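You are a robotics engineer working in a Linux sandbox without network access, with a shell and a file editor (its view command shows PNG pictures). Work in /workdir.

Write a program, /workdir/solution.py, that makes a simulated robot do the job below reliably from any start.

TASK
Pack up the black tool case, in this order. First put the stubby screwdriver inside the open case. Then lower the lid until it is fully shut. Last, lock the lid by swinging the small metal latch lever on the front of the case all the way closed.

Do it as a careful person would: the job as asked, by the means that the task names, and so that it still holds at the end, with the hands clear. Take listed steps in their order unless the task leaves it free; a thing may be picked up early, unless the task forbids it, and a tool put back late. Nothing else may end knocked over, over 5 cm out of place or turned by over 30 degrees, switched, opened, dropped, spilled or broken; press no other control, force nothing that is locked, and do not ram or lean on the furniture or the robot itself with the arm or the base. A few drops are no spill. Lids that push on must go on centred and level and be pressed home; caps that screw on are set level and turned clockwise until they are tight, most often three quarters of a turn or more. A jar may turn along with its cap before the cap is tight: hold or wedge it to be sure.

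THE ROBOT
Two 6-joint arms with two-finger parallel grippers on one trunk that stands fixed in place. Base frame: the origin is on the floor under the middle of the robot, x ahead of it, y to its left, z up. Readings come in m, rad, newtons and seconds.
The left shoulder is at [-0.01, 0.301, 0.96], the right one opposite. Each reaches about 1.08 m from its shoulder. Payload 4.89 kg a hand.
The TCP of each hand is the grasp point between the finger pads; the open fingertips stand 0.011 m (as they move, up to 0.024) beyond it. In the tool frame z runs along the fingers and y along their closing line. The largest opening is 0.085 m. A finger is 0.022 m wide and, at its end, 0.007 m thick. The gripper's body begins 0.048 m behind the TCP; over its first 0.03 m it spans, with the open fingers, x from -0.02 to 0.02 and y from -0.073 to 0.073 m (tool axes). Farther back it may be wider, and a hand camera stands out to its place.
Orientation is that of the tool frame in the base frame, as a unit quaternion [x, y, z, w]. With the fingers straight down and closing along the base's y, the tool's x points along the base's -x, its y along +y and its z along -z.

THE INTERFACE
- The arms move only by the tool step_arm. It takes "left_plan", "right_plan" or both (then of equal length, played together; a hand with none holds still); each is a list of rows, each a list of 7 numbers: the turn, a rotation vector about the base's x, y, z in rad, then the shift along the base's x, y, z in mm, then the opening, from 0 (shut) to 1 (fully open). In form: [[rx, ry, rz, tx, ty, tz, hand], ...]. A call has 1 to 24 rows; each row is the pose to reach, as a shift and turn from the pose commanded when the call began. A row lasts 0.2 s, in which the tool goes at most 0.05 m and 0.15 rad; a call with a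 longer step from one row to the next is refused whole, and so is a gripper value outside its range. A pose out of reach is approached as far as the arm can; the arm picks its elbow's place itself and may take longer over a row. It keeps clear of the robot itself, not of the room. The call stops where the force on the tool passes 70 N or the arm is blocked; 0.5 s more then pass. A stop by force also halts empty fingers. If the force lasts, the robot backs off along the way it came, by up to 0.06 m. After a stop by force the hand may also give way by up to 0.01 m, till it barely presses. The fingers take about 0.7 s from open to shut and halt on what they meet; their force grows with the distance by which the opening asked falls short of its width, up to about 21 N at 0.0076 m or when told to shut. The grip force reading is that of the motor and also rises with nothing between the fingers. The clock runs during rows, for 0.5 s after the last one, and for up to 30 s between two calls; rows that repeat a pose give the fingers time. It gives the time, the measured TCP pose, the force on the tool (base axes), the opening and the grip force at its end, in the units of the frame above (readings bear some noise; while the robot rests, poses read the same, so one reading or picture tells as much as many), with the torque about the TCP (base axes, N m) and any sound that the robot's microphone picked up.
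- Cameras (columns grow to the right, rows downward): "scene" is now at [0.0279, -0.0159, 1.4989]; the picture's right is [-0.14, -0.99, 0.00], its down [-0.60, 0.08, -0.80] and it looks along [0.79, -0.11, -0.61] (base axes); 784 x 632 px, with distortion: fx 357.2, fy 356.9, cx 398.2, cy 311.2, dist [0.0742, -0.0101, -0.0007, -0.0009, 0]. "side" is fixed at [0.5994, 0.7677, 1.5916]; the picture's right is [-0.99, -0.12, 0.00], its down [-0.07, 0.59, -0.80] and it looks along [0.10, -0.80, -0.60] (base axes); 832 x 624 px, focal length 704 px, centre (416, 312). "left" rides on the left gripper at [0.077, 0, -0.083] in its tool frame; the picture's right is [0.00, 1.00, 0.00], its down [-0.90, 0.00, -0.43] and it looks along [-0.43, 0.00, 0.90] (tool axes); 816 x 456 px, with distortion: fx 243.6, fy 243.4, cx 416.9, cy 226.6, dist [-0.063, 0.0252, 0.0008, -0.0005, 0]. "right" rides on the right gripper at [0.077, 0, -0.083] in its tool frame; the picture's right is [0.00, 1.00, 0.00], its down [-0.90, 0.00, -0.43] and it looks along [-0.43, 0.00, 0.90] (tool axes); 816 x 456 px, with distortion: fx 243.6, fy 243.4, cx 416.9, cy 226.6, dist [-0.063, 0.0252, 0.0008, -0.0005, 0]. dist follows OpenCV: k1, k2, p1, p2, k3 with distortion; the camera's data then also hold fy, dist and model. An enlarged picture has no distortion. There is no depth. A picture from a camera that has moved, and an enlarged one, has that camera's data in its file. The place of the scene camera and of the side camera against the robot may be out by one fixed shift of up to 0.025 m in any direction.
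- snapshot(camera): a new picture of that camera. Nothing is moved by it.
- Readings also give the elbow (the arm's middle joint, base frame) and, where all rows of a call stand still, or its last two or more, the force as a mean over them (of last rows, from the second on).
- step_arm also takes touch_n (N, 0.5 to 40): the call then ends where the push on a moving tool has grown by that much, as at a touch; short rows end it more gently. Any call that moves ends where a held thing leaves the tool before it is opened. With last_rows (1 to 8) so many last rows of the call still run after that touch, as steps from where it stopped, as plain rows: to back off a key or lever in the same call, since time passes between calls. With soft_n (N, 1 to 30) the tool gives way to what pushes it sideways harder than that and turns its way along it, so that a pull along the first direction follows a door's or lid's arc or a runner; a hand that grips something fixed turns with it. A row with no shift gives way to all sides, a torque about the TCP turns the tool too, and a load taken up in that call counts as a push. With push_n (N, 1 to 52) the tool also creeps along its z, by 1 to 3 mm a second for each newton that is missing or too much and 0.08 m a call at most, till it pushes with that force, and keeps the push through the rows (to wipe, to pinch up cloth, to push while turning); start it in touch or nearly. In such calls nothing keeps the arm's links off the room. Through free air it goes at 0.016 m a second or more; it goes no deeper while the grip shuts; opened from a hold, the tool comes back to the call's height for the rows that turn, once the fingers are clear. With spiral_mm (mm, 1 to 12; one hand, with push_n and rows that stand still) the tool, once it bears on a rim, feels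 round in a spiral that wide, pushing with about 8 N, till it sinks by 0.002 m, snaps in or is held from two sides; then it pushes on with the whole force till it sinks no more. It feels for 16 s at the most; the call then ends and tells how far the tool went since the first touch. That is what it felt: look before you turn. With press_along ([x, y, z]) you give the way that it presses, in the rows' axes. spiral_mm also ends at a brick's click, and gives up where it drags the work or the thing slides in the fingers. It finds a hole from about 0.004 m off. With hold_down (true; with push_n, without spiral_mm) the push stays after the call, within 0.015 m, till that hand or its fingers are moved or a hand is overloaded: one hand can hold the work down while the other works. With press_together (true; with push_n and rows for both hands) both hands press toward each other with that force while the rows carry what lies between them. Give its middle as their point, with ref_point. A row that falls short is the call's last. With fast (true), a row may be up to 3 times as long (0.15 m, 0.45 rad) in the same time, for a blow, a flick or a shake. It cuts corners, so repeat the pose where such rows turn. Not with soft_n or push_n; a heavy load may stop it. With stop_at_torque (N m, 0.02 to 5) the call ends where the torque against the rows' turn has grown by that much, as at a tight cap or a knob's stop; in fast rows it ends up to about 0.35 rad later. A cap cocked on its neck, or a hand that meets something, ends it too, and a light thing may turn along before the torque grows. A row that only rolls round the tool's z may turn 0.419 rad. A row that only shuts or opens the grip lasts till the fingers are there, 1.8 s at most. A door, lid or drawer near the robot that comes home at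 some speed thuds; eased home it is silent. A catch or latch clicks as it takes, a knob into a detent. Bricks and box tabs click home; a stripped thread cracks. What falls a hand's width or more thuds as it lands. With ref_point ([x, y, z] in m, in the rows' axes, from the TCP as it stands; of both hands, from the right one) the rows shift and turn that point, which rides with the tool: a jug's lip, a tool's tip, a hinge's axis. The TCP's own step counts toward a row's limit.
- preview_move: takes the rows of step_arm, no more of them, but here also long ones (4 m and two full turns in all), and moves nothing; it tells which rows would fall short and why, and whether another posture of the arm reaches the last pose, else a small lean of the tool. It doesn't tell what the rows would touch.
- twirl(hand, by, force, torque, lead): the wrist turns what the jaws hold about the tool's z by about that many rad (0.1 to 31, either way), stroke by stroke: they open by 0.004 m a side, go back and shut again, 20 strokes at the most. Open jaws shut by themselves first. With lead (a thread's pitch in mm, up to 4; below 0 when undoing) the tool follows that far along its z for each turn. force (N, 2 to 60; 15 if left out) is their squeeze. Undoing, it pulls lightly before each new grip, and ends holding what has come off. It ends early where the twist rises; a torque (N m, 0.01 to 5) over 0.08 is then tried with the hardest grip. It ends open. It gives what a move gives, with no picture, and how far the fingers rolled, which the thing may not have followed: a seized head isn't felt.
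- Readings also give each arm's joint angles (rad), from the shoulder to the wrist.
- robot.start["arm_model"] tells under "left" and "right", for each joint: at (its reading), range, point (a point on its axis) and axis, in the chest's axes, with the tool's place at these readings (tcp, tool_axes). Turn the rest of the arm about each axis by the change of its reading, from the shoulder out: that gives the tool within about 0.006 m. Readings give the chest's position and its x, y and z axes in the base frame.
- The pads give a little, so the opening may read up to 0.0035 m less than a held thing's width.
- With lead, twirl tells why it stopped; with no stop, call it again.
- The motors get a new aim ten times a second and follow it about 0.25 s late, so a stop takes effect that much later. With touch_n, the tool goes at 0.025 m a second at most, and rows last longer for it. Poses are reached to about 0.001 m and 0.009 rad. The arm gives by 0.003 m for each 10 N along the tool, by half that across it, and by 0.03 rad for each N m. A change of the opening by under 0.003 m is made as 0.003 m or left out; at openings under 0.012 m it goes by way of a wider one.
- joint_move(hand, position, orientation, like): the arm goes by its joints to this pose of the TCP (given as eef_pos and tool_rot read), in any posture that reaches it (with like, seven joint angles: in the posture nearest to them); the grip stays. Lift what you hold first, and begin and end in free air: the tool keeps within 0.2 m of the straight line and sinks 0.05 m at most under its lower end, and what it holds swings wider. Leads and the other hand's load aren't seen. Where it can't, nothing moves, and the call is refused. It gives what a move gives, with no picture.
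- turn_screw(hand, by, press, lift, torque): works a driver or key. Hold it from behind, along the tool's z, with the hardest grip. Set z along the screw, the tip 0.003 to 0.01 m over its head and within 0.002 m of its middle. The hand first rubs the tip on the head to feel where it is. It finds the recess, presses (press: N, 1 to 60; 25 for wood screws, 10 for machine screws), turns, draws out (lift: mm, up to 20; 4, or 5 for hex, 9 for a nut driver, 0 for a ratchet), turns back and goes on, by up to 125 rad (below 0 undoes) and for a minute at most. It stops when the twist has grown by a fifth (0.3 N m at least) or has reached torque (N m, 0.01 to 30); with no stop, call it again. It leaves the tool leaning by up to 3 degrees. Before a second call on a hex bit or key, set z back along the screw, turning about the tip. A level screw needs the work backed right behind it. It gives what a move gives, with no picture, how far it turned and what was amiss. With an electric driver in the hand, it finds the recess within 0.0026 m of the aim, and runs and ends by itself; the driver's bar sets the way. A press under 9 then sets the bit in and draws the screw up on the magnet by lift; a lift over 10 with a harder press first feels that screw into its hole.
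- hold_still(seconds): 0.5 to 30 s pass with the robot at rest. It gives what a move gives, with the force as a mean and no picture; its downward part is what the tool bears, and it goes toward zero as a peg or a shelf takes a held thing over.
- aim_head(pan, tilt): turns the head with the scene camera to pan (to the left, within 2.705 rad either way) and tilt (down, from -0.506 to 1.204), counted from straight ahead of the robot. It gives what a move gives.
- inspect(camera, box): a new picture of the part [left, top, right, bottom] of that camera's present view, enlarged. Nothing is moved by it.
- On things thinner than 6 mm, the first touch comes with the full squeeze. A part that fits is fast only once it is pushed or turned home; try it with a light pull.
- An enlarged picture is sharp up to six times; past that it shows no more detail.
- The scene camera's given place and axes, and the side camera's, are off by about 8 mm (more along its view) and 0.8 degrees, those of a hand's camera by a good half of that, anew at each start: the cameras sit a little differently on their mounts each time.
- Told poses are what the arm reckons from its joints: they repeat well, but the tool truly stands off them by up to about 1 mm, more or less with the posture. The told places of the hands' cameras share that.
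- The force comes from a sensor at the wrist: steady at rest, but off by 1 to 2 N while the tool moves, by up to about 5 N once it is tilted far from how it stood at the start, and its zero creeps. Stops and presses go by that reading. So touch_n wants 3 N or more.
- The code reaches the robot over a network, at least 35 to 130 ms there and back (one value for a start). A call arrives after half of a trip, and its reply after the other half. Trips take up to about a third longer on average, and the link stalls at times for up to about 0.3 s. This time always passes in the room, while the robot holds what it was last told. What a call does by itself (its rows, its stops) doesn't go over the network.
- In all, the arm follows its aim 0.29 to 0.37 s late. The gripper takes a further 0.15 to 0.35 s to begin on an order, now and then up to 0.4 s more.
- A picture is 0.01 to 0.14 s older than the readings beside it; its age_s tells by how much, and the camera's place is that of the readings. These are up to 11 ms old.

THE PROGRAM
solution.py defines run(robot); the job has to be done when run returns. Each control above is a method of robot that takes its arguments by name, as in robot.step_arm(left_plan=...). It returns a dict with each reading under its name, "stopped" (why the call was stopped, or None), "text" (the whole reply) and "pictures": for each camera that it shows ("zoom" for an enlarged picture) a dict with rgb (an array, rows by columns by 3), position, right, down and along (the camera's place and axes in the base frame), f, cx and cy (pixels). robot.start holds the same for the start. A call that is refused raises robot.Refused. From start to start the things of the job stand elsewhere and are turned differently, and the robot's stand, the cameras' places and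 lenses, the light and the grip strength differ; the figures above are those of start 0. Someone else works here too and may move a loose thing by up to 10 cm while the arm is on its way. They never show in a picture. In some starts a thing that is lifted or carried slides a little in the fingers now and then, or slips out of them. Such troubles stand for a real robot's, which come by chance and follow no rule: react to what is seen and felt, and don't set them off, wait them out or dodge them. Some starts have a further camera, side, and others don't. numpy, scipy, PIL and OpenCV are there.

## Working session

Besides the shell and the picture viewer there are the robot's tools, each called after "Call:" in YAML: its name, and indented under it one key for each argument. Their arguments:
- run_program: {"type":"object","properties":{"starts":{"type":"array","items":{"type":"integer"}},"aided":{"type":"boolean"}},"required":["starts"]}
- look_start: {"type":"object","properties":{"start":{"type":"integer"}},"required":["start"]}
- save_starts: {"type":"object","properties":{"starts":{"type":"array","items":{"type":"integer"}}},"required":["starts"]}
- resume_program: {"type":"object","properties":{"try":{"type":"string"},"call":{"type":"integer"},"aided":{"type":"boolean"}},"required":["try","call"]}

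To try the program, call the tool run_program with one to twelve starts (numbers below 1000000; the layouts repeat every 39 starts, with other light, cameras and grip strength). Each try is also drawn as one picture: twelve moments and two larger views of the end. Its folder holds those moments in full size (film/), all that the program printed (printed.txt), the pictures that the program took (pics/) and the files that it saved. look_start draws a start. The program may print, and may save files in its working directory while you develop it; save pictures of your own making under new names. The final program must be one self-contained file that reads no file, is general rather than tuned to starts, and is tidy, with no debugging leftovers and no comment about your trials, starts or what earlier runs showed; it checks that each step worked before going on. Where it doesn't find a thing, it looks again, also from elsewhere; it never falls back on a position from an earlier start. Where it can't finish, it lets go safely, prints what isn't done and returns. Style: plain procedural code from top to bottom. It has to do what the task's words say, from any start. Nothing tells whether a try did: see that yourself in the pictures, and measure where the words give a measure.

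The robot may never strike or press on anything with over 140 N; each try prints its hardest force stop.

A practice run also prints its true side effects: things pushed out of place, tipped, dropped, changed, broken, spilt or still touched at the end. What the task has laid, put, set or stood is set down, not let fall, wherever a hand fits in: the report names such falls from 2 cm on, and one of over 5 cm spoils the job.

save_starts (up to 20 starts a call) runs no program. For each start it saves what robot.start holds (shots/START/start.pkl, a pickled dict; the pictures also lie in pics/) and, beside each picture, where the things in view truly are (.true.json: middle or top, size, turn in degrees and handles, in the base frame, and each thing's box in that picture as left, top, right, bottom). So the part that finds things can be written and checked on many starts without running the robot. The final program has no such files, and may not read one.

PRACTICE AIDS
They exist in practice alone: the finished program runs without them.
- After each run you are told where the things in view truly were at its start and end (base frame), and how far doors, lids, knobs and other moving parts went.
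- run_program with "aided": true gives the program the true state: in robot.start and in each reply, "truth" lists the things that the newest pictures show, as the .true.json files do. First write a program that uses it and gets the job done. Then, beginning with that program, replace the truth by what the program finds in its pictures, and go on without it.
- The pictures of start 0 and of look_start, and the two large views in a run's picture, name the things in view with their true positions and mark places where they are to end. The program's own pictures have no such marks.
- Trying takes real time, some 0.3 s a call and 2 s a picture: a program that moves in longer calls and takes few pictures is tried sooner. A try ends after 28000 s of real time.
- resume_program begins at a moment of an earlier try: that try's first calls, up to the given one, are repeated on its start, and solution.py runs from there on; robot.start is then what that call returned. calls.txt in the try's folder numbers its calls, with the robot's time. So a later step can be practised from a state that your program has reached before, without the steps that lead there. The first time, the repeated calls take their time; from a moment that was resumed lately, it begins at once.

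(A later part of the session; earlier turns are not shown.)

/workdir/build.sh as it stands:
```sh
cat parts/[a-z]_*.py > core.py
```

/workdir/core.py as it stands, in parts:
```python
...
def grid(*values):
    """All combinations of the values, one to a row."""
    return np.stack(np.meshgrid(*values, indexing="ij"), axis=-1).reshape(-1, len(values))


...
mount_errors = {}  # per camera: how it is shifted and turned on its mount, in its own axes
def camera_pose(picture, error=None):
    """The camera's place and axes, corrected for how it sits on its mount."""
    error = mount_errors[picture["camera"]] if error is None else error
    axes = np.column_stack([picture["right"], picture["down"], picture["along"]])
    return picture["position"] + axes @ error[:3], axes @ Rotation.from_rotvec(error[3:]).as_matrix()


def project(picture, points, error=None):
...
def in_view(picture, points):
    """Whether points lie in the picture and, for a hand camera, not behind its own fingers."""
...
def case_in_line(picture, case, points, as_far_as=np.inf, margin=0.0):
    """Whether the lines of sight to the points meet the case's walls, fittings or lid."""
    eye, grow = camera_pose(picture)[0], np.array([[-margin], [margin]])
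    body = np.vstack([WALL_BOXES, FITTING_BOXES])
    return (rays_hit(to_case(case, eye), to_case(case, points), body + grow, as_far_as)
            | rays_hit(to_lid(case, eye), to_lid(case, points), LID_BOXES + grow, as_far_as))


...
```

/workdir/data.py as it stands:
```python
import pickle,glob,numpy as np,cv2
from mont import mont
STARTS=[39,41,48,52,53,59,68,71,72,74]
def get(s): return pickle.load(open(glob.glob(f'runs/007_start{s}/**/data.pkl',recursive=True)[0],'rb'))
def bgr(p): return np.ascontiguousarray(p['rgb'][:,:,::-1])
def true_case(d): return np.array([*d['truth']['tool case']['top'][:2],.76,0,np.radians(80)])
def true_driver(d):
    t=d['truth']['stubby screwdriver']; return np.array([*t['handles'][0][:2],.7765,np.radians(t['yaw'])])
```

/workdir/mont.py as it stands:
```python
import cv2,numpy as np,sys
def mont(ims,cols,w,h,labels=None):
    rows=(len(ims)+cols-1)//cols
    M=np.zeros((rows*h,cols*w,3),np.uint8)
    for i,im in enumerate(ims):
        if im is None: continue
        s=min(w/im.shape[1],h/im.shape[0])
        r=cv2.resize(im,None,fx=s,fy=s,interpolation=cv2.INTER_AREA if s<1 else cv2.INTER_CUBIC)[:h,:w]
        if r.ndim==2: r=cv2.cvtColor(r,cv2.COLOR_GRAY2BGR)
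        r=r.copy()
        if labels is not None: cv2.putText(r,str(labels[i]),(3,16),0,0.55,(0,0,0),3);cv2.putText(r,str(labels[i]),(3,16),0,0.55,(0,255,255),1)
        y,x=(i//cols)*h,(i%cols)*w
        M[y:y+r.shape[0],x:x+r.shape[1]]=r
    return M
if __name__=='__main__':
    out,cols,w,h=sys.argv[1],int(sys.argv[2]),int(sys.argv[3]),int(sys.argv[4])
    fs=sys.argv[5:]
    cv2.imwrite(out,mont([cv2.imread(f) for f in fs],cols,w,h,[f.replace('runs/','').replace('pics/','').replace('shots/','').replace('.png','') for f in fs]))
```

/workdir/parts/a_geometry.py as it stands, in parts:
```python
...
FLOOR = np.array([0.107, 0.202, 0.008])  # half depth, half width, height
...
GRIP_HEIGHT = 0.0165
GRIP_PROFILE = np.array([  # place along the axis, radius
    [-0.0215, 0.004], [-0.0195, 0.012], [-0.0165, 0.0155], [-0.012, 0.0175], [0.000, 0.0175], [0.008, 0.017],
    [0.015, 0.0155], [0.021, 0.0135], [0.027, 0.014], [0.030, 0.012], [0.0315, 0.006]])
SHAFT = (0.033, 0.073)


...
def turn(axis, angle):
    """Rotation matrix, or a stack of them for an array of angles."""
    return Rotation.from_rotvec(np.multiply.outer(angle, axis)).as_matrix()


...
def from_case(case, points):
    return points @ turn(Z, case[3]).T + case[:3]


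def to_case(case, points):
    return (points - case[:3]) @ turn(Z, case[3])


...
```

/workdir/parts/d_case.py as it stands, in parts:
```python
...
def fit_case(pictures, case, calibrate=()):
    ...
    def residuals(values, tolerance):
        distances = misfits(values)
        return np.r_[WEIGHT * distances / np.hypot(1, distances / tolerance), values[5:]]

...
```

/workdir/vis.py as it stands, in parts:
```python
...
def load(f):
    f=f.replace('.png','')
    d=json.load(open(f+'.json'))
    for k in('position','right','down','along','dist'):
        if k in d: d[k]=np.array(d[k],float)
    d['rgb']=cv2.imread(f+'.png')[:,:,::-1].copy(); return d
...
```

```bash
cd /workdir; python3 - <<'E'
from core import *
from data import *
fits=pickle.load(open('fits.pkl','rb'))
ims=[];lab=[]
for k in('scene_table','left_table','left_driver0','left_driver1'):
  for s in STARTS:
    d=get(s);mount_errors.update(fits[s][1]);p=d[k][1];t=true_driver(d)
    g=grid(-np.arange(-.08,.08,.0008),-np.arange(-.08,.08,.0008),[0]).reshape(200,200,3)+t[:3]
    px=project(p,g).astype(np.float32)
    ims.append(cv2.remap(bgr(p),px[...,0],px[...,1],cv2.INTER_LINEAR));lab.append(s)
cv2.imwrite('v/a.png',mont(ims,10,196,196,lab))
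E
```

```text
(no output)
```

View /workdir/v/a.png

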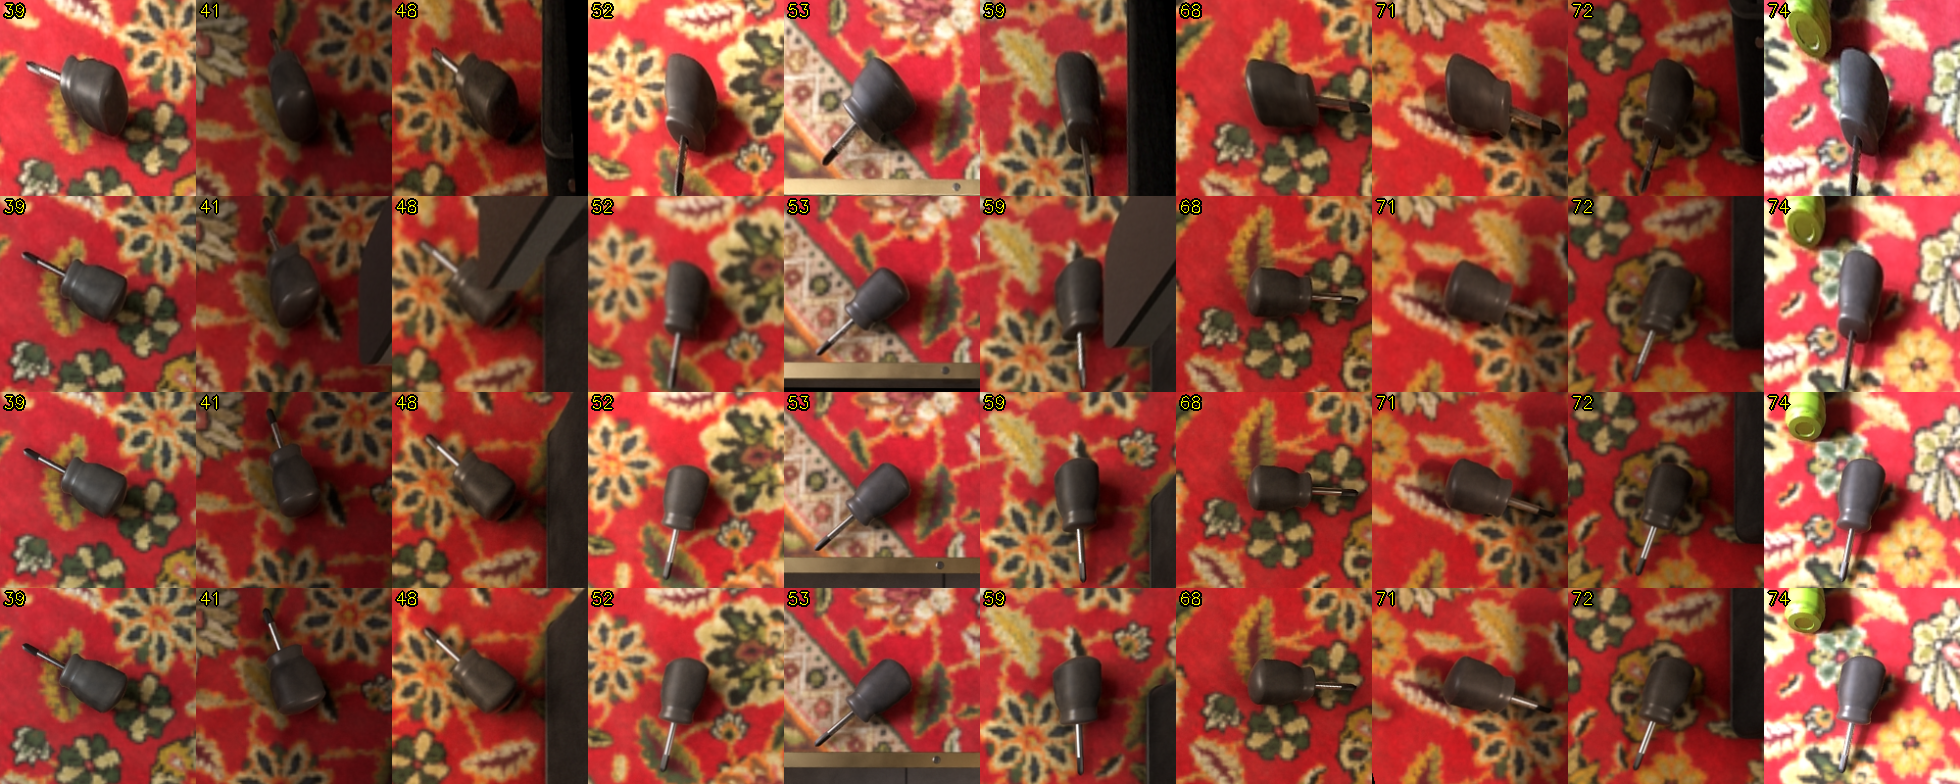

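```bash
cd /workdir; sed -i 's/np.r_\[WEIGHT \* distances/np.r_[distances/; /^WEIGHT = 0.5$/d' parts/d_case.py
cat > parts/e_driver.py <<'E'
# ---------------------------------------------------------------- finding the screwdriver

def plan_view(picture, case, points):
    """The picture's colours at a sheet of points, and which of them the camera can see."""
    pixels = project(picture, points).astype(np.float32)
    middle = tuple(np.array(pixels.shape[:2]) // 2)
    spacing = min(np.linalg.norm(np.diff(pixels, axis=axis)[middle]) for axis in (0, 1))
    smooth = cv2.GaussianBlur(picture["rgb"].astype(np.float32), (0, 0), float(np.clip(0.5 * spacing, 0.6, 4.0)))
    colours = cv2.remap(smooth, pixels[..., 0], pixels[..., 1], cv2.INTER_LINEAR, borderMode=cv2.BORDER_REPLICATE)
    some = points[::3, ::3]
    seen = in_view(picture, some) & ~case_in_line(picture, case, some, as_far_as=1.0, margin=0.002)
    return colours, np.kron(seen, np.ones((3, 3), bool))[:points.shape[0], :points.shape[1]]


def sheet(centre, half_x, half_y):
    """A level sheet of points 1 mm apart."""
    xs, ys = (np.arange(-round(1000 * half), round(1000 * half) + 1) / 1000 for half in (half_x, half_y))
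    return centre + grid(xs, ys, [0.0]).reshape(len(xs), len(ys), 3)


def doubled_gradient(image):
    """The gradient as a complex number, squared, so that an edge reads the same whichever side is darker."""
    image = cv2.GaussianBlur(image, (0, 0), 0.8)
    return (np.gradient(image, axis=0) + 1j * np.gradient(image, axis=1)) ** 2


def screwdriver_template(sight, yaw):
    """The lying screwdriver in a plan view along this line of sight: its outline's directions and its grip."""
    def silhouette(profile):
        angles = np.linspace(0, 2 * np.pi, 24, endpoint=False)
        points = np.array([[x, r * np.cos(a), r * np.sin(a)] for x, r in profile for a in angles]) @ turn(Z, yaw).T
        flat = 1000 * (points - np.outer(points[:, 2] / sight[2], sight))[:, 1::-1] + TEMPLATE_MM
        canvas = np.zeros((4 * (2 * TEMPLATE_MM + 1),) * 2, np.float32)
        cv2.fillConvexPoly(canvas, cv2.convexHull(np.round(4 * flat + 1.5).astype(np.int32)), 1.0)
        return cv2.resize(canvas, None, fx=0.25, fy=0.25, interpolation=cv2.INTER_AREA)

    grip = silhouette(GRIP_PROFILE)
    edges = doubled_gradient(np.maximum(grip, silhouette(SHAFT_PROFILE)))
    edges /= np.abs(edges).sum()
    core = cv2.erode(grip, cv2.getStructuringElement(cv2.MORPH_ELLIPSE, (9, 9)))
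    return np.dstack([edges.real, edges.imag, core / core.sum()]).astype(np.float32)


def match_screwdriver(picture, case, centre, half_x, half_y, yaw_step):
    """Score a screwdriver at every place and yaw in a level area. Returns the best scores and their poses."""
    points = sheet(centre, half_x + TEMPLATE_MM / 1000, half_y + TEMPLATE_MM / 1000)
    colours, seen = plan_view(picture, case, points)
    level = np.log(colours + 15)
    gradients = doubled_gradient(level)
    strength = np.abs(gradients).sum(axis=2)
    edges = gradients.sum(axis=2) / (strength + T1 ** 2) * seen
    plain = T2 ** 2 / (strength + T2 ** 2)
    grey = np.clip((0.8 - np.ptp(level, axis=2)) / 0.3, 0, 1)
    dark = np.clip((190 - colours.max(axis=2)) / 50, 0, 1)
    features = np.dstack([edges.real, edges.imag, plain * grey * dark * seen - 1]).astype(np.float32)
    places = points[TEMPLATE_MM:-TEMPLATE_MM, TEMPLATE_MM:-TEMPLATE_MM]
    scores, yaws = np.full(places.shape[:2], -np.inf), np.zeros(places.shape[:2])
    for yaw in np.radians(np.arange(-180, 180, yaw_step)):
        score = cv2.matchTemplate(features, screwdriver_template(centre - camera_pose(picture)[0], yaw), cv2.TM_CCORR)
        yaws[score > scores] = yaw
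        scores = np.maximum(scores, score)
    return scores, np.dstack([places, yaws])


def in_case(case, point):
    return bool(np.all(np.abs(to_case(case, point[:3])[:2]) < FLOOR[:2]))


def spot_screwdriver(picture, case, centre, half_x, half_y):
    """The pose of the screwdriver lying within an area of the table or of the case's floor, or None."""
    scores, poses = match_screwdriver(picture, case, np.r_[centre[:2], case[2] + GRIP_HEIGHT], half_x, half_y, 15)
    best_score, best = MIN_SCORE, None
    LOG.clear()
    for _ in range(3):
        place = poses[np.unravel_index(scores.argmax(), scores.shape)][:3]
        s0 = scores.max()
        scores[np.linalg.norm(poses[..., :3] - place, axis=2) < 0.03] = -np.inf
        close, candidates = match_screwdriver(picture, case, place + FLOOR * Z * in_case(case, place), 0.015, 0.015, 4)
        LOG.append((s0, close.max(), candidates[np.unravel_index(close.argmax(), close.shape)]))
        if close.max() > best_score:
            best_score, best = close.max(), candidates[np.unravel_index(close.argmax(), close.shape)]
    return best

LOG = []
T1, T2, MIN_SCORE = 0.04, 0.08, 0.15

E
python3 - <<'E'
s=open('parts/a_geometry.py').read()
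s=s.replace("SHAFT = (0.033, 0.073)\n","SHAFT_PROFILE = np.array([[0.030, 0.003], [0.068, 0.003], [0.073, 0.001]])\nTEMPLATE_MM = 78  # half the side of a plan view that holds it\n")
open('parts/a_geometry.py','w').write(s)
E
sh build.sh; cat > t5.py <<'E'
from t2 import *
import sys
fits=pickle.load(open('fits.pkl','rb'))
for k in sys.argv[1:]:
  print(k)
  for s in STARTS:
    d=get(s);c=fits[s][0];mount_errors.update(fits[s][1]);p=d[k][1];t=true_driver(d);t0=time.time()
    a=(from_case(c,np.array([.08,.46,0])),.26,.26) if 'table' in k else (t[:3]+[.02,-.02,0],.13,.13)
    b=spot_screwdriver(p,c,*a)
    e=None if b is None else np.r_[1000*(b-t)[:2],(np.degrees(b[3]-t[3])+180)%360-180]
    print(' ',s,e,' '.join('%.2f/%.2f'%l[:2] for l in LOG),round(time.time()-t0,1))
E
export OMP_NUM_THREADS=1 OPENBLAS_NUM_THREADS=1; python3 t5.py scene_table left_driver0 > o1 & python3 t5.py left_table left_driver1; wait; cat o1
```

```text
left_table
  39 [2.  0.9 5. ] 0.00/0.18 -0.24/-0.15 -0.28/-0.28 4.3
  41 None 0.02/0.15 -0.32/-0.10 -0.34/0.03 4.9
  48 None -0.44/-0.43 -0.44/-0.43 -0.46/-0.45 5.3
  52 None -0.07/0.09 -0.34/-0.33 -0.35/-0.26 6.3
  53 None -0.20/0.07 -0.27/-0.17 -0.28/-0.22 4.9
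  59 None -0.23/-0.12 -0.28/-0.19 -0.30/-0.25 4.3
  68 None 0.04/0.14 -0.42/-0.43 -0.42/-0.43 5.1
  71 [-0.1 -0.6 -4. ] 0.13/0.26 -0.46/-0.48 -0.46/-0.41 4.4
  72 [ 0.1 -0.4 -1. ] 0.06/0.15 -0.20/-0.12 -0.26/-0.27 4.4
  74 None -0.35/-0.34 -0.37/-0.37 -0.39/-0.35 4.7
left_driver1
  39 [0. 3. 1.] 0.13/0.20 -0.45/-0.37 -0.46/-0.43 3.4
  41 [0. 1. 3.] 0.13/0.32 -0.23/-0.30 -0.37/-0.31 3.3
  48 None -0.02/0.09 -0.50/-0.53 -0.53/-0.52 3.6
  52 [ 2.  1. -5.] 0.18/0.23 -0.41/-0.41 -0.46/-0.40 3.7
  53 [-88.  -2.  61.] 0.22/0.22 0.21/0.23 0.14/0.23 3.4
  59 [ 1.  2. -2.] 0.05/0.16 -0.45/-0.16 -0.51/-0.47 3.7
  68 [ 4. -1.  2.] 0.06/0.17 -0.44/-0.40 -0.48/-0.42 4.1
  71 [ 1. -2. -4.] 0.12/0.29 -0.47/-0.12 -0.48/-0.51 3.2
  72 None 0.01/0.15 -0.36/-0.02 -0.39/0.09 3.4
  74 None -0.12/-0.04 -0.37/-0.28 -0.45/-0.31 3.3
scene_table
  39 None -0.02/0.10 -0.30/-0.31 -0.34/-0.31 4.9
  41 [-4.9 -1.5  3. ] 0.19/0.21 -0.15/-0.21 -0.24/-0.20 5.3
  48 None -0.07/0.00 -0.32/-0.36 -0.33/-0.32 5.2
  52 None -0.09/0.04 -0.35/-0.33 -0.37/-0.34 4.9
  53 None -0.09/0.04 -0.25/-0.27 -0.27/-0.25 5.5
  59 None -0.15/-0.04 -0.21/-0.11 -0.24/-0.20 4.7
  68 [  5.3  -0.1 -10. ] 0.20/0.35 -0.30/-0.31 -0.32/-0.32 4.2
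  71 [ 2.9 -1.6 -8. ] 0.15/0.30 -0.37/-0.12 -0.37/-0.07 5.6
  72 None -0.11/0.12 -0.18/-0.08 -0.27/-0.20 4.9
  74 None -0.06/0.06 -0.27/-0.25 -0.33/-0.30 4.9
left_driver0
  39 None 0.09/0.14 -0.42/-0.44 -0.45/-0.41 3.3
  41 [ 3. -1.  3.] 0.12/0.23 -0.44/-0.40 -0.46/-0.49 3.4
  48 [ -10. -157. -121.] 0.07/0.21 -0.03/0.08 -0.09/0.12 3.4
  52 [ 0.  1. -1.] 0.15/0.18 -0.39/-0.39 -0.45/-0.38 3.3
  53 [-86. -73. 153.] 0.24/0.25 0.22/0.24 0.19/0.21 3.6
  59 None -0.07/0.09 -0.45/-0.27 -0.53/-0.02 3.6
  68 [ 2.  1. -2.] 0.08/0.16 -0.43/-0.41 -0.45/-0.48 3.6
  71 [ 1. -1. -4.] 0.19/0.33 -0.52/-0.00 -0.52/-0.59 4.4
  72 [  52. -143.  147.] 0.16/0.16 0.03/0.10 -0.04/0.08 4.2
  74 None -0.06/-0.01 -0.43/-0.46 -0.45/-0.26 3.7
```

```bash
cd /workdir; cat > t6.py <<'E'
from t2 import *
fits=pickle.load(open('fits.pkl','rb'))
ims=[];lab=[]
for s,k in[(74,'left_driver1'),(48,'left_driver1'),(59,'scene_table'),(72,'left_driver0')]:
    d=get(s);c=fits[s][0];mount_errors.update(fits[s][1]);p=d[k][1];t=true_driver(d)
    spot_screwdriver(p,c,t[:3],.02,.02);b=LOG[0][2]
    col,seen=plan_view(p,c,sheet(b[:3],.078,.078))
    level=np.log(col+15);g=doubled_gradient(level);st=np.abs(g).sum(2);e=g.sum(2)/(st+.04**2)
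    T=screwdriver_template(b[:3]-camera_pose(p)[0],b[3])
    plain=.08**2/(st+.08**2);grey=np.clip((0.8 - np.ptp(level, axis=2)) / 0.3, 0, 1)
    print((e.real*T[...,0]+e.imag*T[...,1]).sum(),(plain*T[...,2]).sum(),(grey*T[...,2]).sum(),np.percentile(np.sqrt(st)[T[...,2]>0],[25,50,75,90])*100,np.percentile(np.sqrt(st),[25,50,75,90])*100)
    im=col[:,:,::-1].astype(np.uint8).copy();m=np.hypot(T[...,0],T[...,1]);im2=im.copy();im2[...,1]=np.maximum(im2[...,1],200*m/m.max())
    ims+=[im,im2,np.clip(np.sqrt(st)*600,0,255).astype(np.uint8),np.clip(np.ptp(level,axis=2)*200,0,255).astype(np.uint8)]
cv2.imwrite('v/a.png',mont(ims,4,300,300))
E
python3 t6.py
```

```text
0.53622794 0.4737706 0.99975604 [ 6.   8.6 13.4 20.2] [ 5.1 11.2 19.3 27.3]
0.52592766 0.5646903 0.99841094 [ 3.9  7.2 12.1 19.8] [ 3.4  8.8 16.8 24. ]
0.53837544 0.43922323 0.9607179 [ 6.7  9.3 13.1 19.2] [ 4.7  8.8 15.5 22.7]
0.53806865 0.53938127 1.0 [ 4.8  7.4 11.6 18.1] [ 3.5  8.8 17.5 25.4]
```

View /workdir/v/a.png

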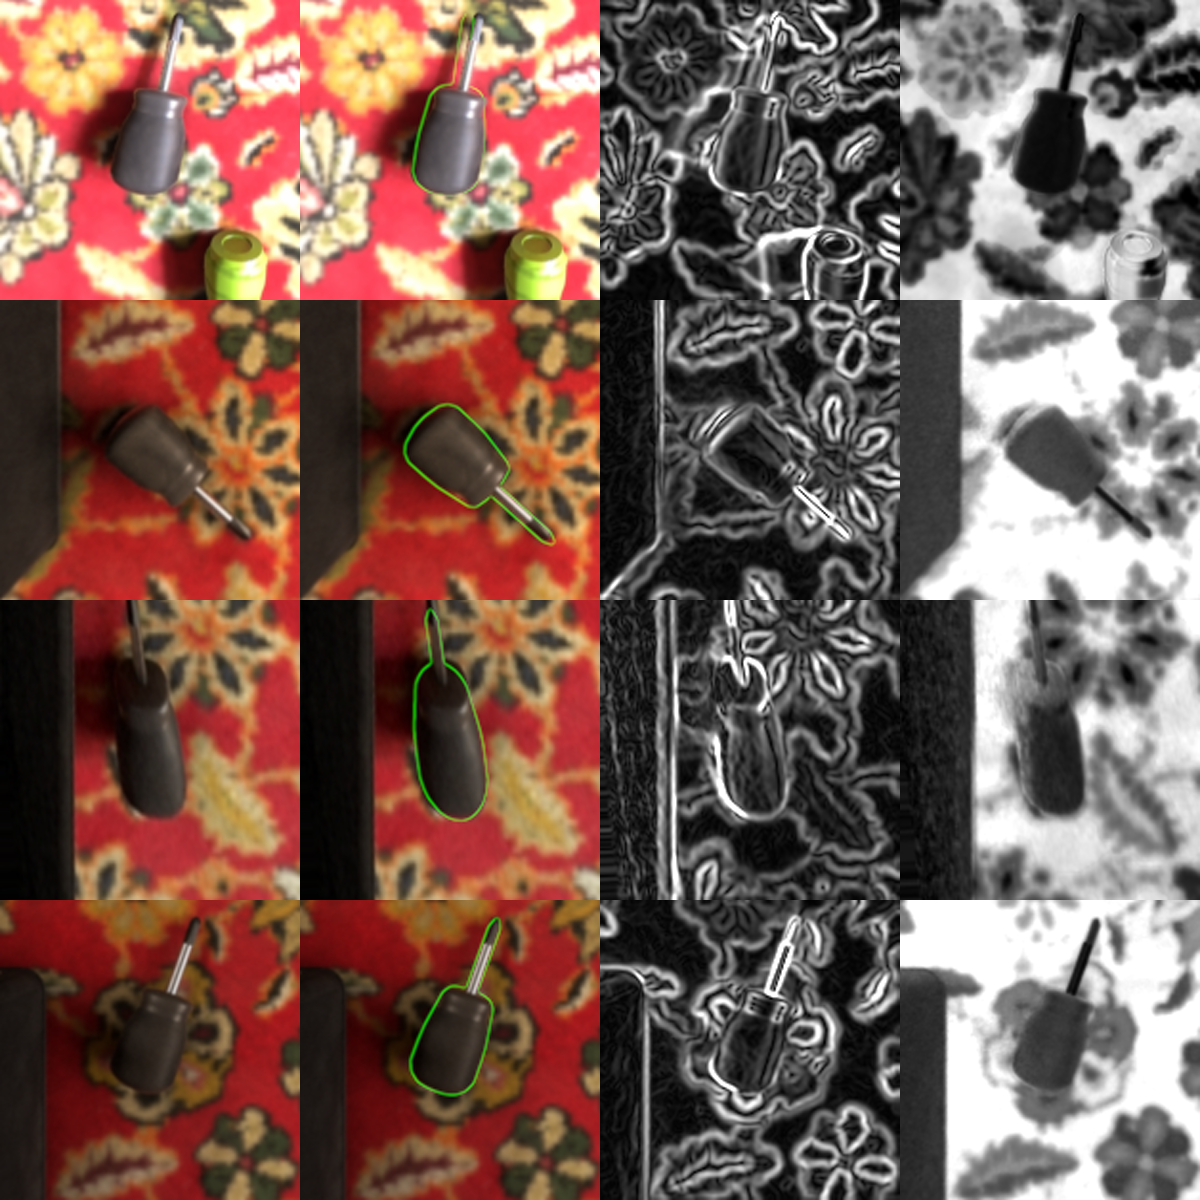

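```bash
cd /workdir && ls && cat build.sh && cat parts/a_geometry.py parts/b_motion.py parts/c_pictures.py
```

```text
build.sh
core.py
data.py
fits.pkl
lib0.py
mont.py
o1
parts
pics
runs
shots
solution.py
start0
summ.py
t1.py
t2.py
t3.py
t4.py
t5.py
t6.py
v
vis.py
cat parts/[a-z]_*.py > core.py
"""Pack the tool case: lay the stubby screwdriver in it, lower the lid, swing the latch shut."""
import cv2
import numpy as np
from scipy import ndimage
from scipy.optimize import least_squares, minimize
from scipy.spatial.transform import Rotation

X, Y, Z = np.eye(3)

# The robot, in m. The left arm mirrors the right one.
SIDE = {"left": 1, "right": -1}
RIGHT_ARM_BASE = np.array([0.06, -0.42, 0.96])
ARM_STRETCH = (0.22, 0.811)  # usable distance from the shoulder to the end of the forearm
WRIST_OFFSET, WRIST_LINK, TOOL_LENGTH = 0.134, 0.1, 0.242
ROLL_LIMIT = 2.98
FULL_OPENING = 0.085
HAND_CAMERA = np.array([0.077, 0.0, -0.083])
FINGERS_DOWN = np.diag([-1.0, 1.0, -1.0])
MOUNT_SPREAD = {"scene": np.repeat([0.012, 0.010], 3),  # how far a camera may sit shifted (m) and turned (rad)
                "left": np.repeat([0.003, 0.004], 3), "right": np.repeat([0.003, 0.004], 3)}
JOINT_PLAY = 0.0015

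# The case. Its frame lies on the table under its middle, x to the hinge, z up.
# A case pose is [x, y, z, yaw, lid angle]. The lid's frame lies in the hinge.
HINGE = np.array([0.117, 0.0, 0.120])
FLOOR = np.array([0.107, 0.202, 0.008])  # half depth, half width, height
BODY_BOX = np.array([[-0.116, -0.211, 0.0], [0.116, 0.211, 0.120]])
WALL_BOXES = np.array([
    [[-0.117, -0.212, 0.0], [-0.107, 0.212, 0.120]], [[0.107, -0.212, 0.0], [0.117, 0.212, 0.120]],
    [[-0.117, -0.212, 0.0], [0.117, -0.202, 0.120]], [[-0.117, 0.202, 0.0], [0.117, 0.212, 0.120]]])
FITTING_BOXES = np.array([  # carrying handle, latch
    [[-0.160, -0.072, 0.062], [-0.115, 0.072, 0.082]], [[-0.146, -0.205, 0.084], [-0.115, -0.134, 0.128]]])
LID_BOXES = np.array([  # shell, handle
    [[-0.233, -0.211, 0.002], [-0.001, 0.211, 0.033]], [[-0.263, -0.052, 0.016], [-0.232, 0.052, 0.024]]])
LID_BAR = np.array([-0.2584, 0.0, 0.020])
LATCH_PIVOT = np.array([-0.122, -0.141, 0.092])
LATCH_OPEN = np.radians(80)
LATCH_TAB_RADIUS = 0.030

# The screwdriver. A screwdriver pose is [x, y, z, yaw]: the thick part of the grip, and the way to the tip.
GRIP_HEIGHT = 0.0165
GRIP_PROFILE = np.array([  # place along the axis, radius
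    [-0.0215, 0.004], [-0.0195, 0.012], [-0.0165, 0.0155], [-0.012, 0.0175], [0.000, 0.0175], [0.008, 0.017],
    [0.015, 0.0155], [0.021, 0.0135], [0.027, 0.014], [0.030, 0.012], [0.0315, 0.006]])
SHAFT_PROFILE = np.array([[0.030, 0.003], [0.068, 0.003], [0.073, 0.001]])
TEMPLATE_MM = 78  # half the side of a plan view that holds it


# ---------------------------------------------------------------- geometry

def unit(v):
    return v / np.linalg.norm(v, axis=-1, keepdims=True)


def turn(axis, angle):
    """Rotation matrix, or a stack of them for an array of angles."""
    return Rotation.from_rotvec(np.multiply.outer(angle, axis)).as_matrix()


def frame(z, x):
    """Axes with z as given and x as near as it can be to the one given."""
    z = unit(z)
    y = unit(np.cross(z, x))
    return np.stack([np.cross(y, z), y, z], axis=-1)


def grid(*values):
    """All combinations of the values, one to a row."""
    return np.stack(np.meshgrid(*values, indexing="ij"), axis=-1).reshape(-1, len(values))


def from_case(case, points):
    return points @ turn(Z, case[3]).T + case[:3]


def to_case(case, points):
    return (points - case[:3]) @ turn(Z, case[3])


def from_lid(case, points):
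    return from_case(case, points @ turn(Y, case[4]).T + HINGE)


def to_lid(case, points):
    return (to_case(case, points) - HINGE) @ turn(Y, case[4])


def box_distance(points, boxes):
    """Distance of each point from the nearest of some axis-parallel boxes."""
    return np.min([np.linalg.norm(points - np.clip(points, low, high), axis=-1) for low, high in boxes], axis=0)


def rays_hit(eye, points, boxes, as_far_as=np.inf):
    """Whether the ray from the eye (0) through each point (1) meets one of the boxes."""
    hit = np.zeros(points.shape[:-1], bool)
    for low, high in boxes:
        a, b = (low - eye) / (points - eye + 1e-12), (high - eye) / (points - eye + 1e-12)
        enter, leave = np.minimum(a, b).max(axis=-1), np.maximum(a, b).min(axis=-1)
        hit |= (enter < leave) & (leave > 0) & (enter < as_far_as)
    return hit


# ---------------------------------------------------------------- the arm's reach and bulk

def arm_posture(hand, p, R):
    """For tool poses: the arm's stretch, the wrist's bend and roll, and the places of the wrist's joints."""
    mirror = np.array([1.0, -SIDE[hand], 1.0])
    x, z = R[..., 0] * mirror, R[..., 2] * mirror
    outer = p * mirror - TOOL_LENGTH * z - RIGHT_ARM_BASE
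    across = np.minimum(WRIST_OFFSET / np.hypot(outer[..., 0], outer[..., 1]), 1.0)
    pan = np.arctan2(outer[..., 1], outer[..., 0]) - np.arcsin(across)
    normal = np.stack([-np.sin(pan), np.cos(pan), np.zeros_like(pan)], axis=-1)
    link = unit(np.cross(z, normal))
    middle = outer - WRIST_LINK * link
    inner = middle - WRIST_OFFSET * normal
    return {"stretch": np.linalg.norm(inner, axis=-1),
            "bend": np.arcsin(np.sum(z * normal, axis=-1)),
            "roll": np.arctan2(np.sum(np.cross(z, x) * link, axis=-1), -np.sum(x * link, axis=-1)),
            "wrist": (np.stack([outer, middle, inner], axis=-2) + RIGHT_ARM_BASE) * mirror}


def reachable(hand, p, R, spare=0.0):
    posture = arm_posture(hand, p, R)
    return ((posture["stretch"] > ARM_STRETCH[0] + spare) & (posture["stretch"] < ARM_STRETCH[1] - spare)
            & (np.abs(posture["roll"]) < ROLL_LIMIT) & (np.abs(posture["bend"]) < 1.15))


def fingertip(width):
    """How far the fingertips stand beyond the TCP at this opening."""
    return np.sqrt(0.05715 ** 2 - (width / 2 - 0.0053) ** 2) - 0.0324


def hand_spheres(width):
    """The hand from the fingertips to the wrist as spheres [x, y, z, radius] in the tool frame."""
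    half, tip = width / 2, fingertip(width)
    finger = [[x, half + 0.004, tip - 0.004, 0.005] for x in (-0.007, 0.007)]
    finger += [[0, half + 0.005, tip - 0.016, 0.011], [0, half + 0.004, tip - 0.034, 0.013],
               [0, half + 0.017, tip - 0.054, 0.015], [0, 0.038 + 0.65 * half, -0.055, 0.014],
               [0, 0.054 + 0.25 * half, -0.080, 0.012]]
    body = [[0, 0, -0.062, 0.022], [0.082, 0, -0.099, 0.020], [0.053, 0, -0.115, 0.012],
            [-0.040, 0, -0.097, 0.019], [-0.040, 0, -0.115, 0.019]]
    body += [[0, 0, z, 0.040] for z in (-0.118, -0.14, -0.165, -0.19, -0.215)]
    return np.vstack([finger, np.array(finger) * [1, -1, 1, 1], body])


def clearance(hand, p, R, spheres, case):
    """For stacked tool poses: the gap between the case and the given tool spheres or the wrist."""
    centres = p[:, None] + np.einsum("nij,kj->nki", R, spheres[:, :3])
    wrist = arm_posture(hand, p, R)["wrist"]
    centres = np.concatenate([centres, wrist, (wrist[:, 1:] + wrist[:, :-1]) / 2], axis=1)
    radii = np.r_[spheres[:, 3], [0.06] * 3, [0.05] * 2]
    distance = np.minimum(box_distance(to_case(case, centres), np.vstack([WALL_BOXES, FITTING_BOXES])),
                          box_distance(to_lid(case, centres), LID_BOXES))
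    return (distance - radii).min(axis=1)


def way_between(hand, start, end, step=0.04):
    """Poses along a straight line, the wrist rolling the way that keeps it within its range."""
    (p0, R0), (p1, R1) = start, end
    roll0, roll1 = arm_posture(hand, p0, R0)["roll"], arm_posture(hand, p1, R1)["roll"]
    count = max(1, int(np.ceil(np.linalg.norm(p1 - p0) / step)))
    while True:
        p, z = np.linspace(p0, p1, count + 1), np.linspace(R0[:, 2], R1[:, 2], count + 1)
        R = frame(z, -X + 0.3 * Z)
        missing = np.linspace(roll0, roll1, count + 1) - arm_posture(hand, p, R)["roll"]
        R = R @ turn(Z, -SIDE[hand] * missing)
        if Rotation.from_matrix(R[1:] @ R[:-1].transpose(0, 2, 1)).magnitude().max() < 0.125:
            return p[1:], R[1:]
        count += 1


def viewpoint(hand, target, distance, azimuth, elevation, roll, case):
    """The tool pose that aims the hand camera past the fingers at a target, as near to the wish as the arm gets.

    Angles are in degrees; the azimuth counts from the robot's side of the target toward the left.
    """
    options = grid(np.arange(-80, 81, 5), np.arange(10, 86, 5), distance * np.array([0.85, 1.0, 1.15, 1.3]))
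    az, el = np.radians(options[:, 0]), np.radians(options[:, 1])
    sight = np.stack([np.cos(el) * np.cos(az), -np.cos(el) * np.sin(az), -np.sin(el)], axis=-1)
    R = frame(sight, -X - Z) @ turn(Z, np.radians(roll)) @ turn(Y, np.radians(12))
    p = target - options[:, 2:] * sight - R @ HAND_CAMERA
    cost = (np.hypot((options[:, 0] - azimuth) * np.cos(el), options[:, 1] - elevation)
            + 50 * np.abs(options[:, 2] / distance - 1))
    cost += 1000 * ~reachable(hand, p, R, spare=0.02)
    cost += 2000 * (clearance(hand, p, R, hand_spheres(FULL_OPENING), case) < 0.04)
    best = np.argmin(cost)
    return p[best], R[best]


# ---------------------------------------------------------------- moving

readings = {}  # the newest reply of the robot


def tool_pose(hand):
    return np.array(readings[f"{hand}_eef_pos"]), Rotation.from_quat(readings[f"{hand}_tool_rot"]).as_matrix()


def follow(robot, hand, p, R, width, **options):
    """Lead the hand through the poses with this opening. Returns why it stopped early, or None."""
    for first in range(0, len(p), 24):
        p0, R0 = tool_pose(hand)
        turns = Rotation.from_matrix(R[first:first + 24] @ R0.T).as_rotvec()
        rows = np.column_stack([turns, 1000 * (p[first:first + 24] - p0), np.full(len(turns), width / FULL_OPENING)])
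        readings.update(robot.step_arm(**{f"{hand}_plan": rows.tolist()}, **options))
        if readings["stopped"]:
            break
    return readings["stopped"]


def move(robot, hand, p, R, width, step=0.04, **options):
    return follow(robot, hand, *way_between(hand, tool_pose(hand), (p, R), step), width, **options)


# ---------------------------------------------------------------- pictures

mount_errors = {}  # per camera: how it is shifted and turned on its mount, in its own axes


def camera_pose(picture, error=None):
    """The camera's place and axes, corrected for how it sits on its mount."""
    error = mount_errors[picture["camera"]] if error is None else error
    axes = np.column_stack([picture["right"], picture["down"], picture["along"]])
    return picture["position"] + axes @ error[:3], axes @ Rotation.from_rotvec(error[3:]).as_matrix()


def project(picture, points, error=None):
    eye, axes = camera_pose(picture, error)
    local = (points - eye) @ axes
    flat = local[..., :2] / np.maximum(local[..., 2:], 1e-3)
    k1, k2 = picture.get("dist", (0, 0))[:2]
    square = np.minimum(np.sum(flat ** 2, axis=-1, keepdims=True), 4.0)
    return flat * (1 + k1 * square + k2 * square ** 2) * picture["f"] + [picture["cx"] - 0.5, picture["cy"] - 0.5]


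def sample(image, pixels):
    return ndimage.map_coordinates(image, [pixels[..., 1], pixels[..., 0]], order=1, mode="nearest")


def brightness(picture):
    return cv2.GaussianBlur(picture["rgb"].astype(np.float32), (0, 0), 0.7).max(axis=2)


def in_view(picture, points):
    """Whether points lie in the picture and, for a hand camera, not behind its own fingers."""
    pixels = project(picture, points)
    seen = np.all((pixels > 2) & (pixels < np.array(picture["rgb"].shape[1::-1]) - 3), axis=-1)
    if picture["camera"] in SIDE:
        (p, R), half, tip = picture["tool"], picture["width"] / 2, fingertip(picture["width"])
        hand = np.array([[[-0.013, half - 0.003, -0.04], [0.014, half + 0.017, tip + 0.003]],
                         [[-0.013, -half - 0.017, -0.04], [0.014, -half + 0.003, tip + 0.003]],
                         [[-0.020, -0.080, -0.10], [0.021, 0.080, tip - 0.038]]])
        seen &= ~rays_hit((camera_pose(picture)[0] - p) @ R, (points - p) @ R, hand, as_far_as=1.0)
    return seen


def case_in_line(picture, case, points, as_far_as=np.inf, margin=0.0):
    """Whether the lines of sight to the points meet the case's walls, fittings or lid."""
    eye, grow = camera_pose(picture)[0], np.array([[-margin], [margin]])
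    body = np.vstack([WALL_BOXES, FITTING_BOXES])
    return (rays_hit(to_case(case, eye), to_case(case, points), body + grow, as_far_as)
            | rays_hit(to_lid(case, eye), to_lid(case, points), LID_BOXES + grow, as_far_as))


def look(robot, camera, points=None):
    """A picture from the camera, enlarged to show just the given points if there are any."""
    about = {"camera": camera}
    if camera in SIDE:
        about.update(tool=tool_pose(camera), width=readings[f"{camera}_gripper_width"])
    picture = {**robot.snapshot(camera=camera)["pictures"][camera], **about}
    if points is None:
        return picture
    pixels, size = project(picture, points), np.array(picture["rgb"].shape[1::-1])
    low = np.clip(pixels.min(axis=0), 0, size - 60)
    high = np.clip(pixels.max(axis=0), low + 60, size)
    return {**robot.inspect(camera=camera, box=[int(v) for v in (*low, *high)])["pictures"]["zoom"], **about}
```

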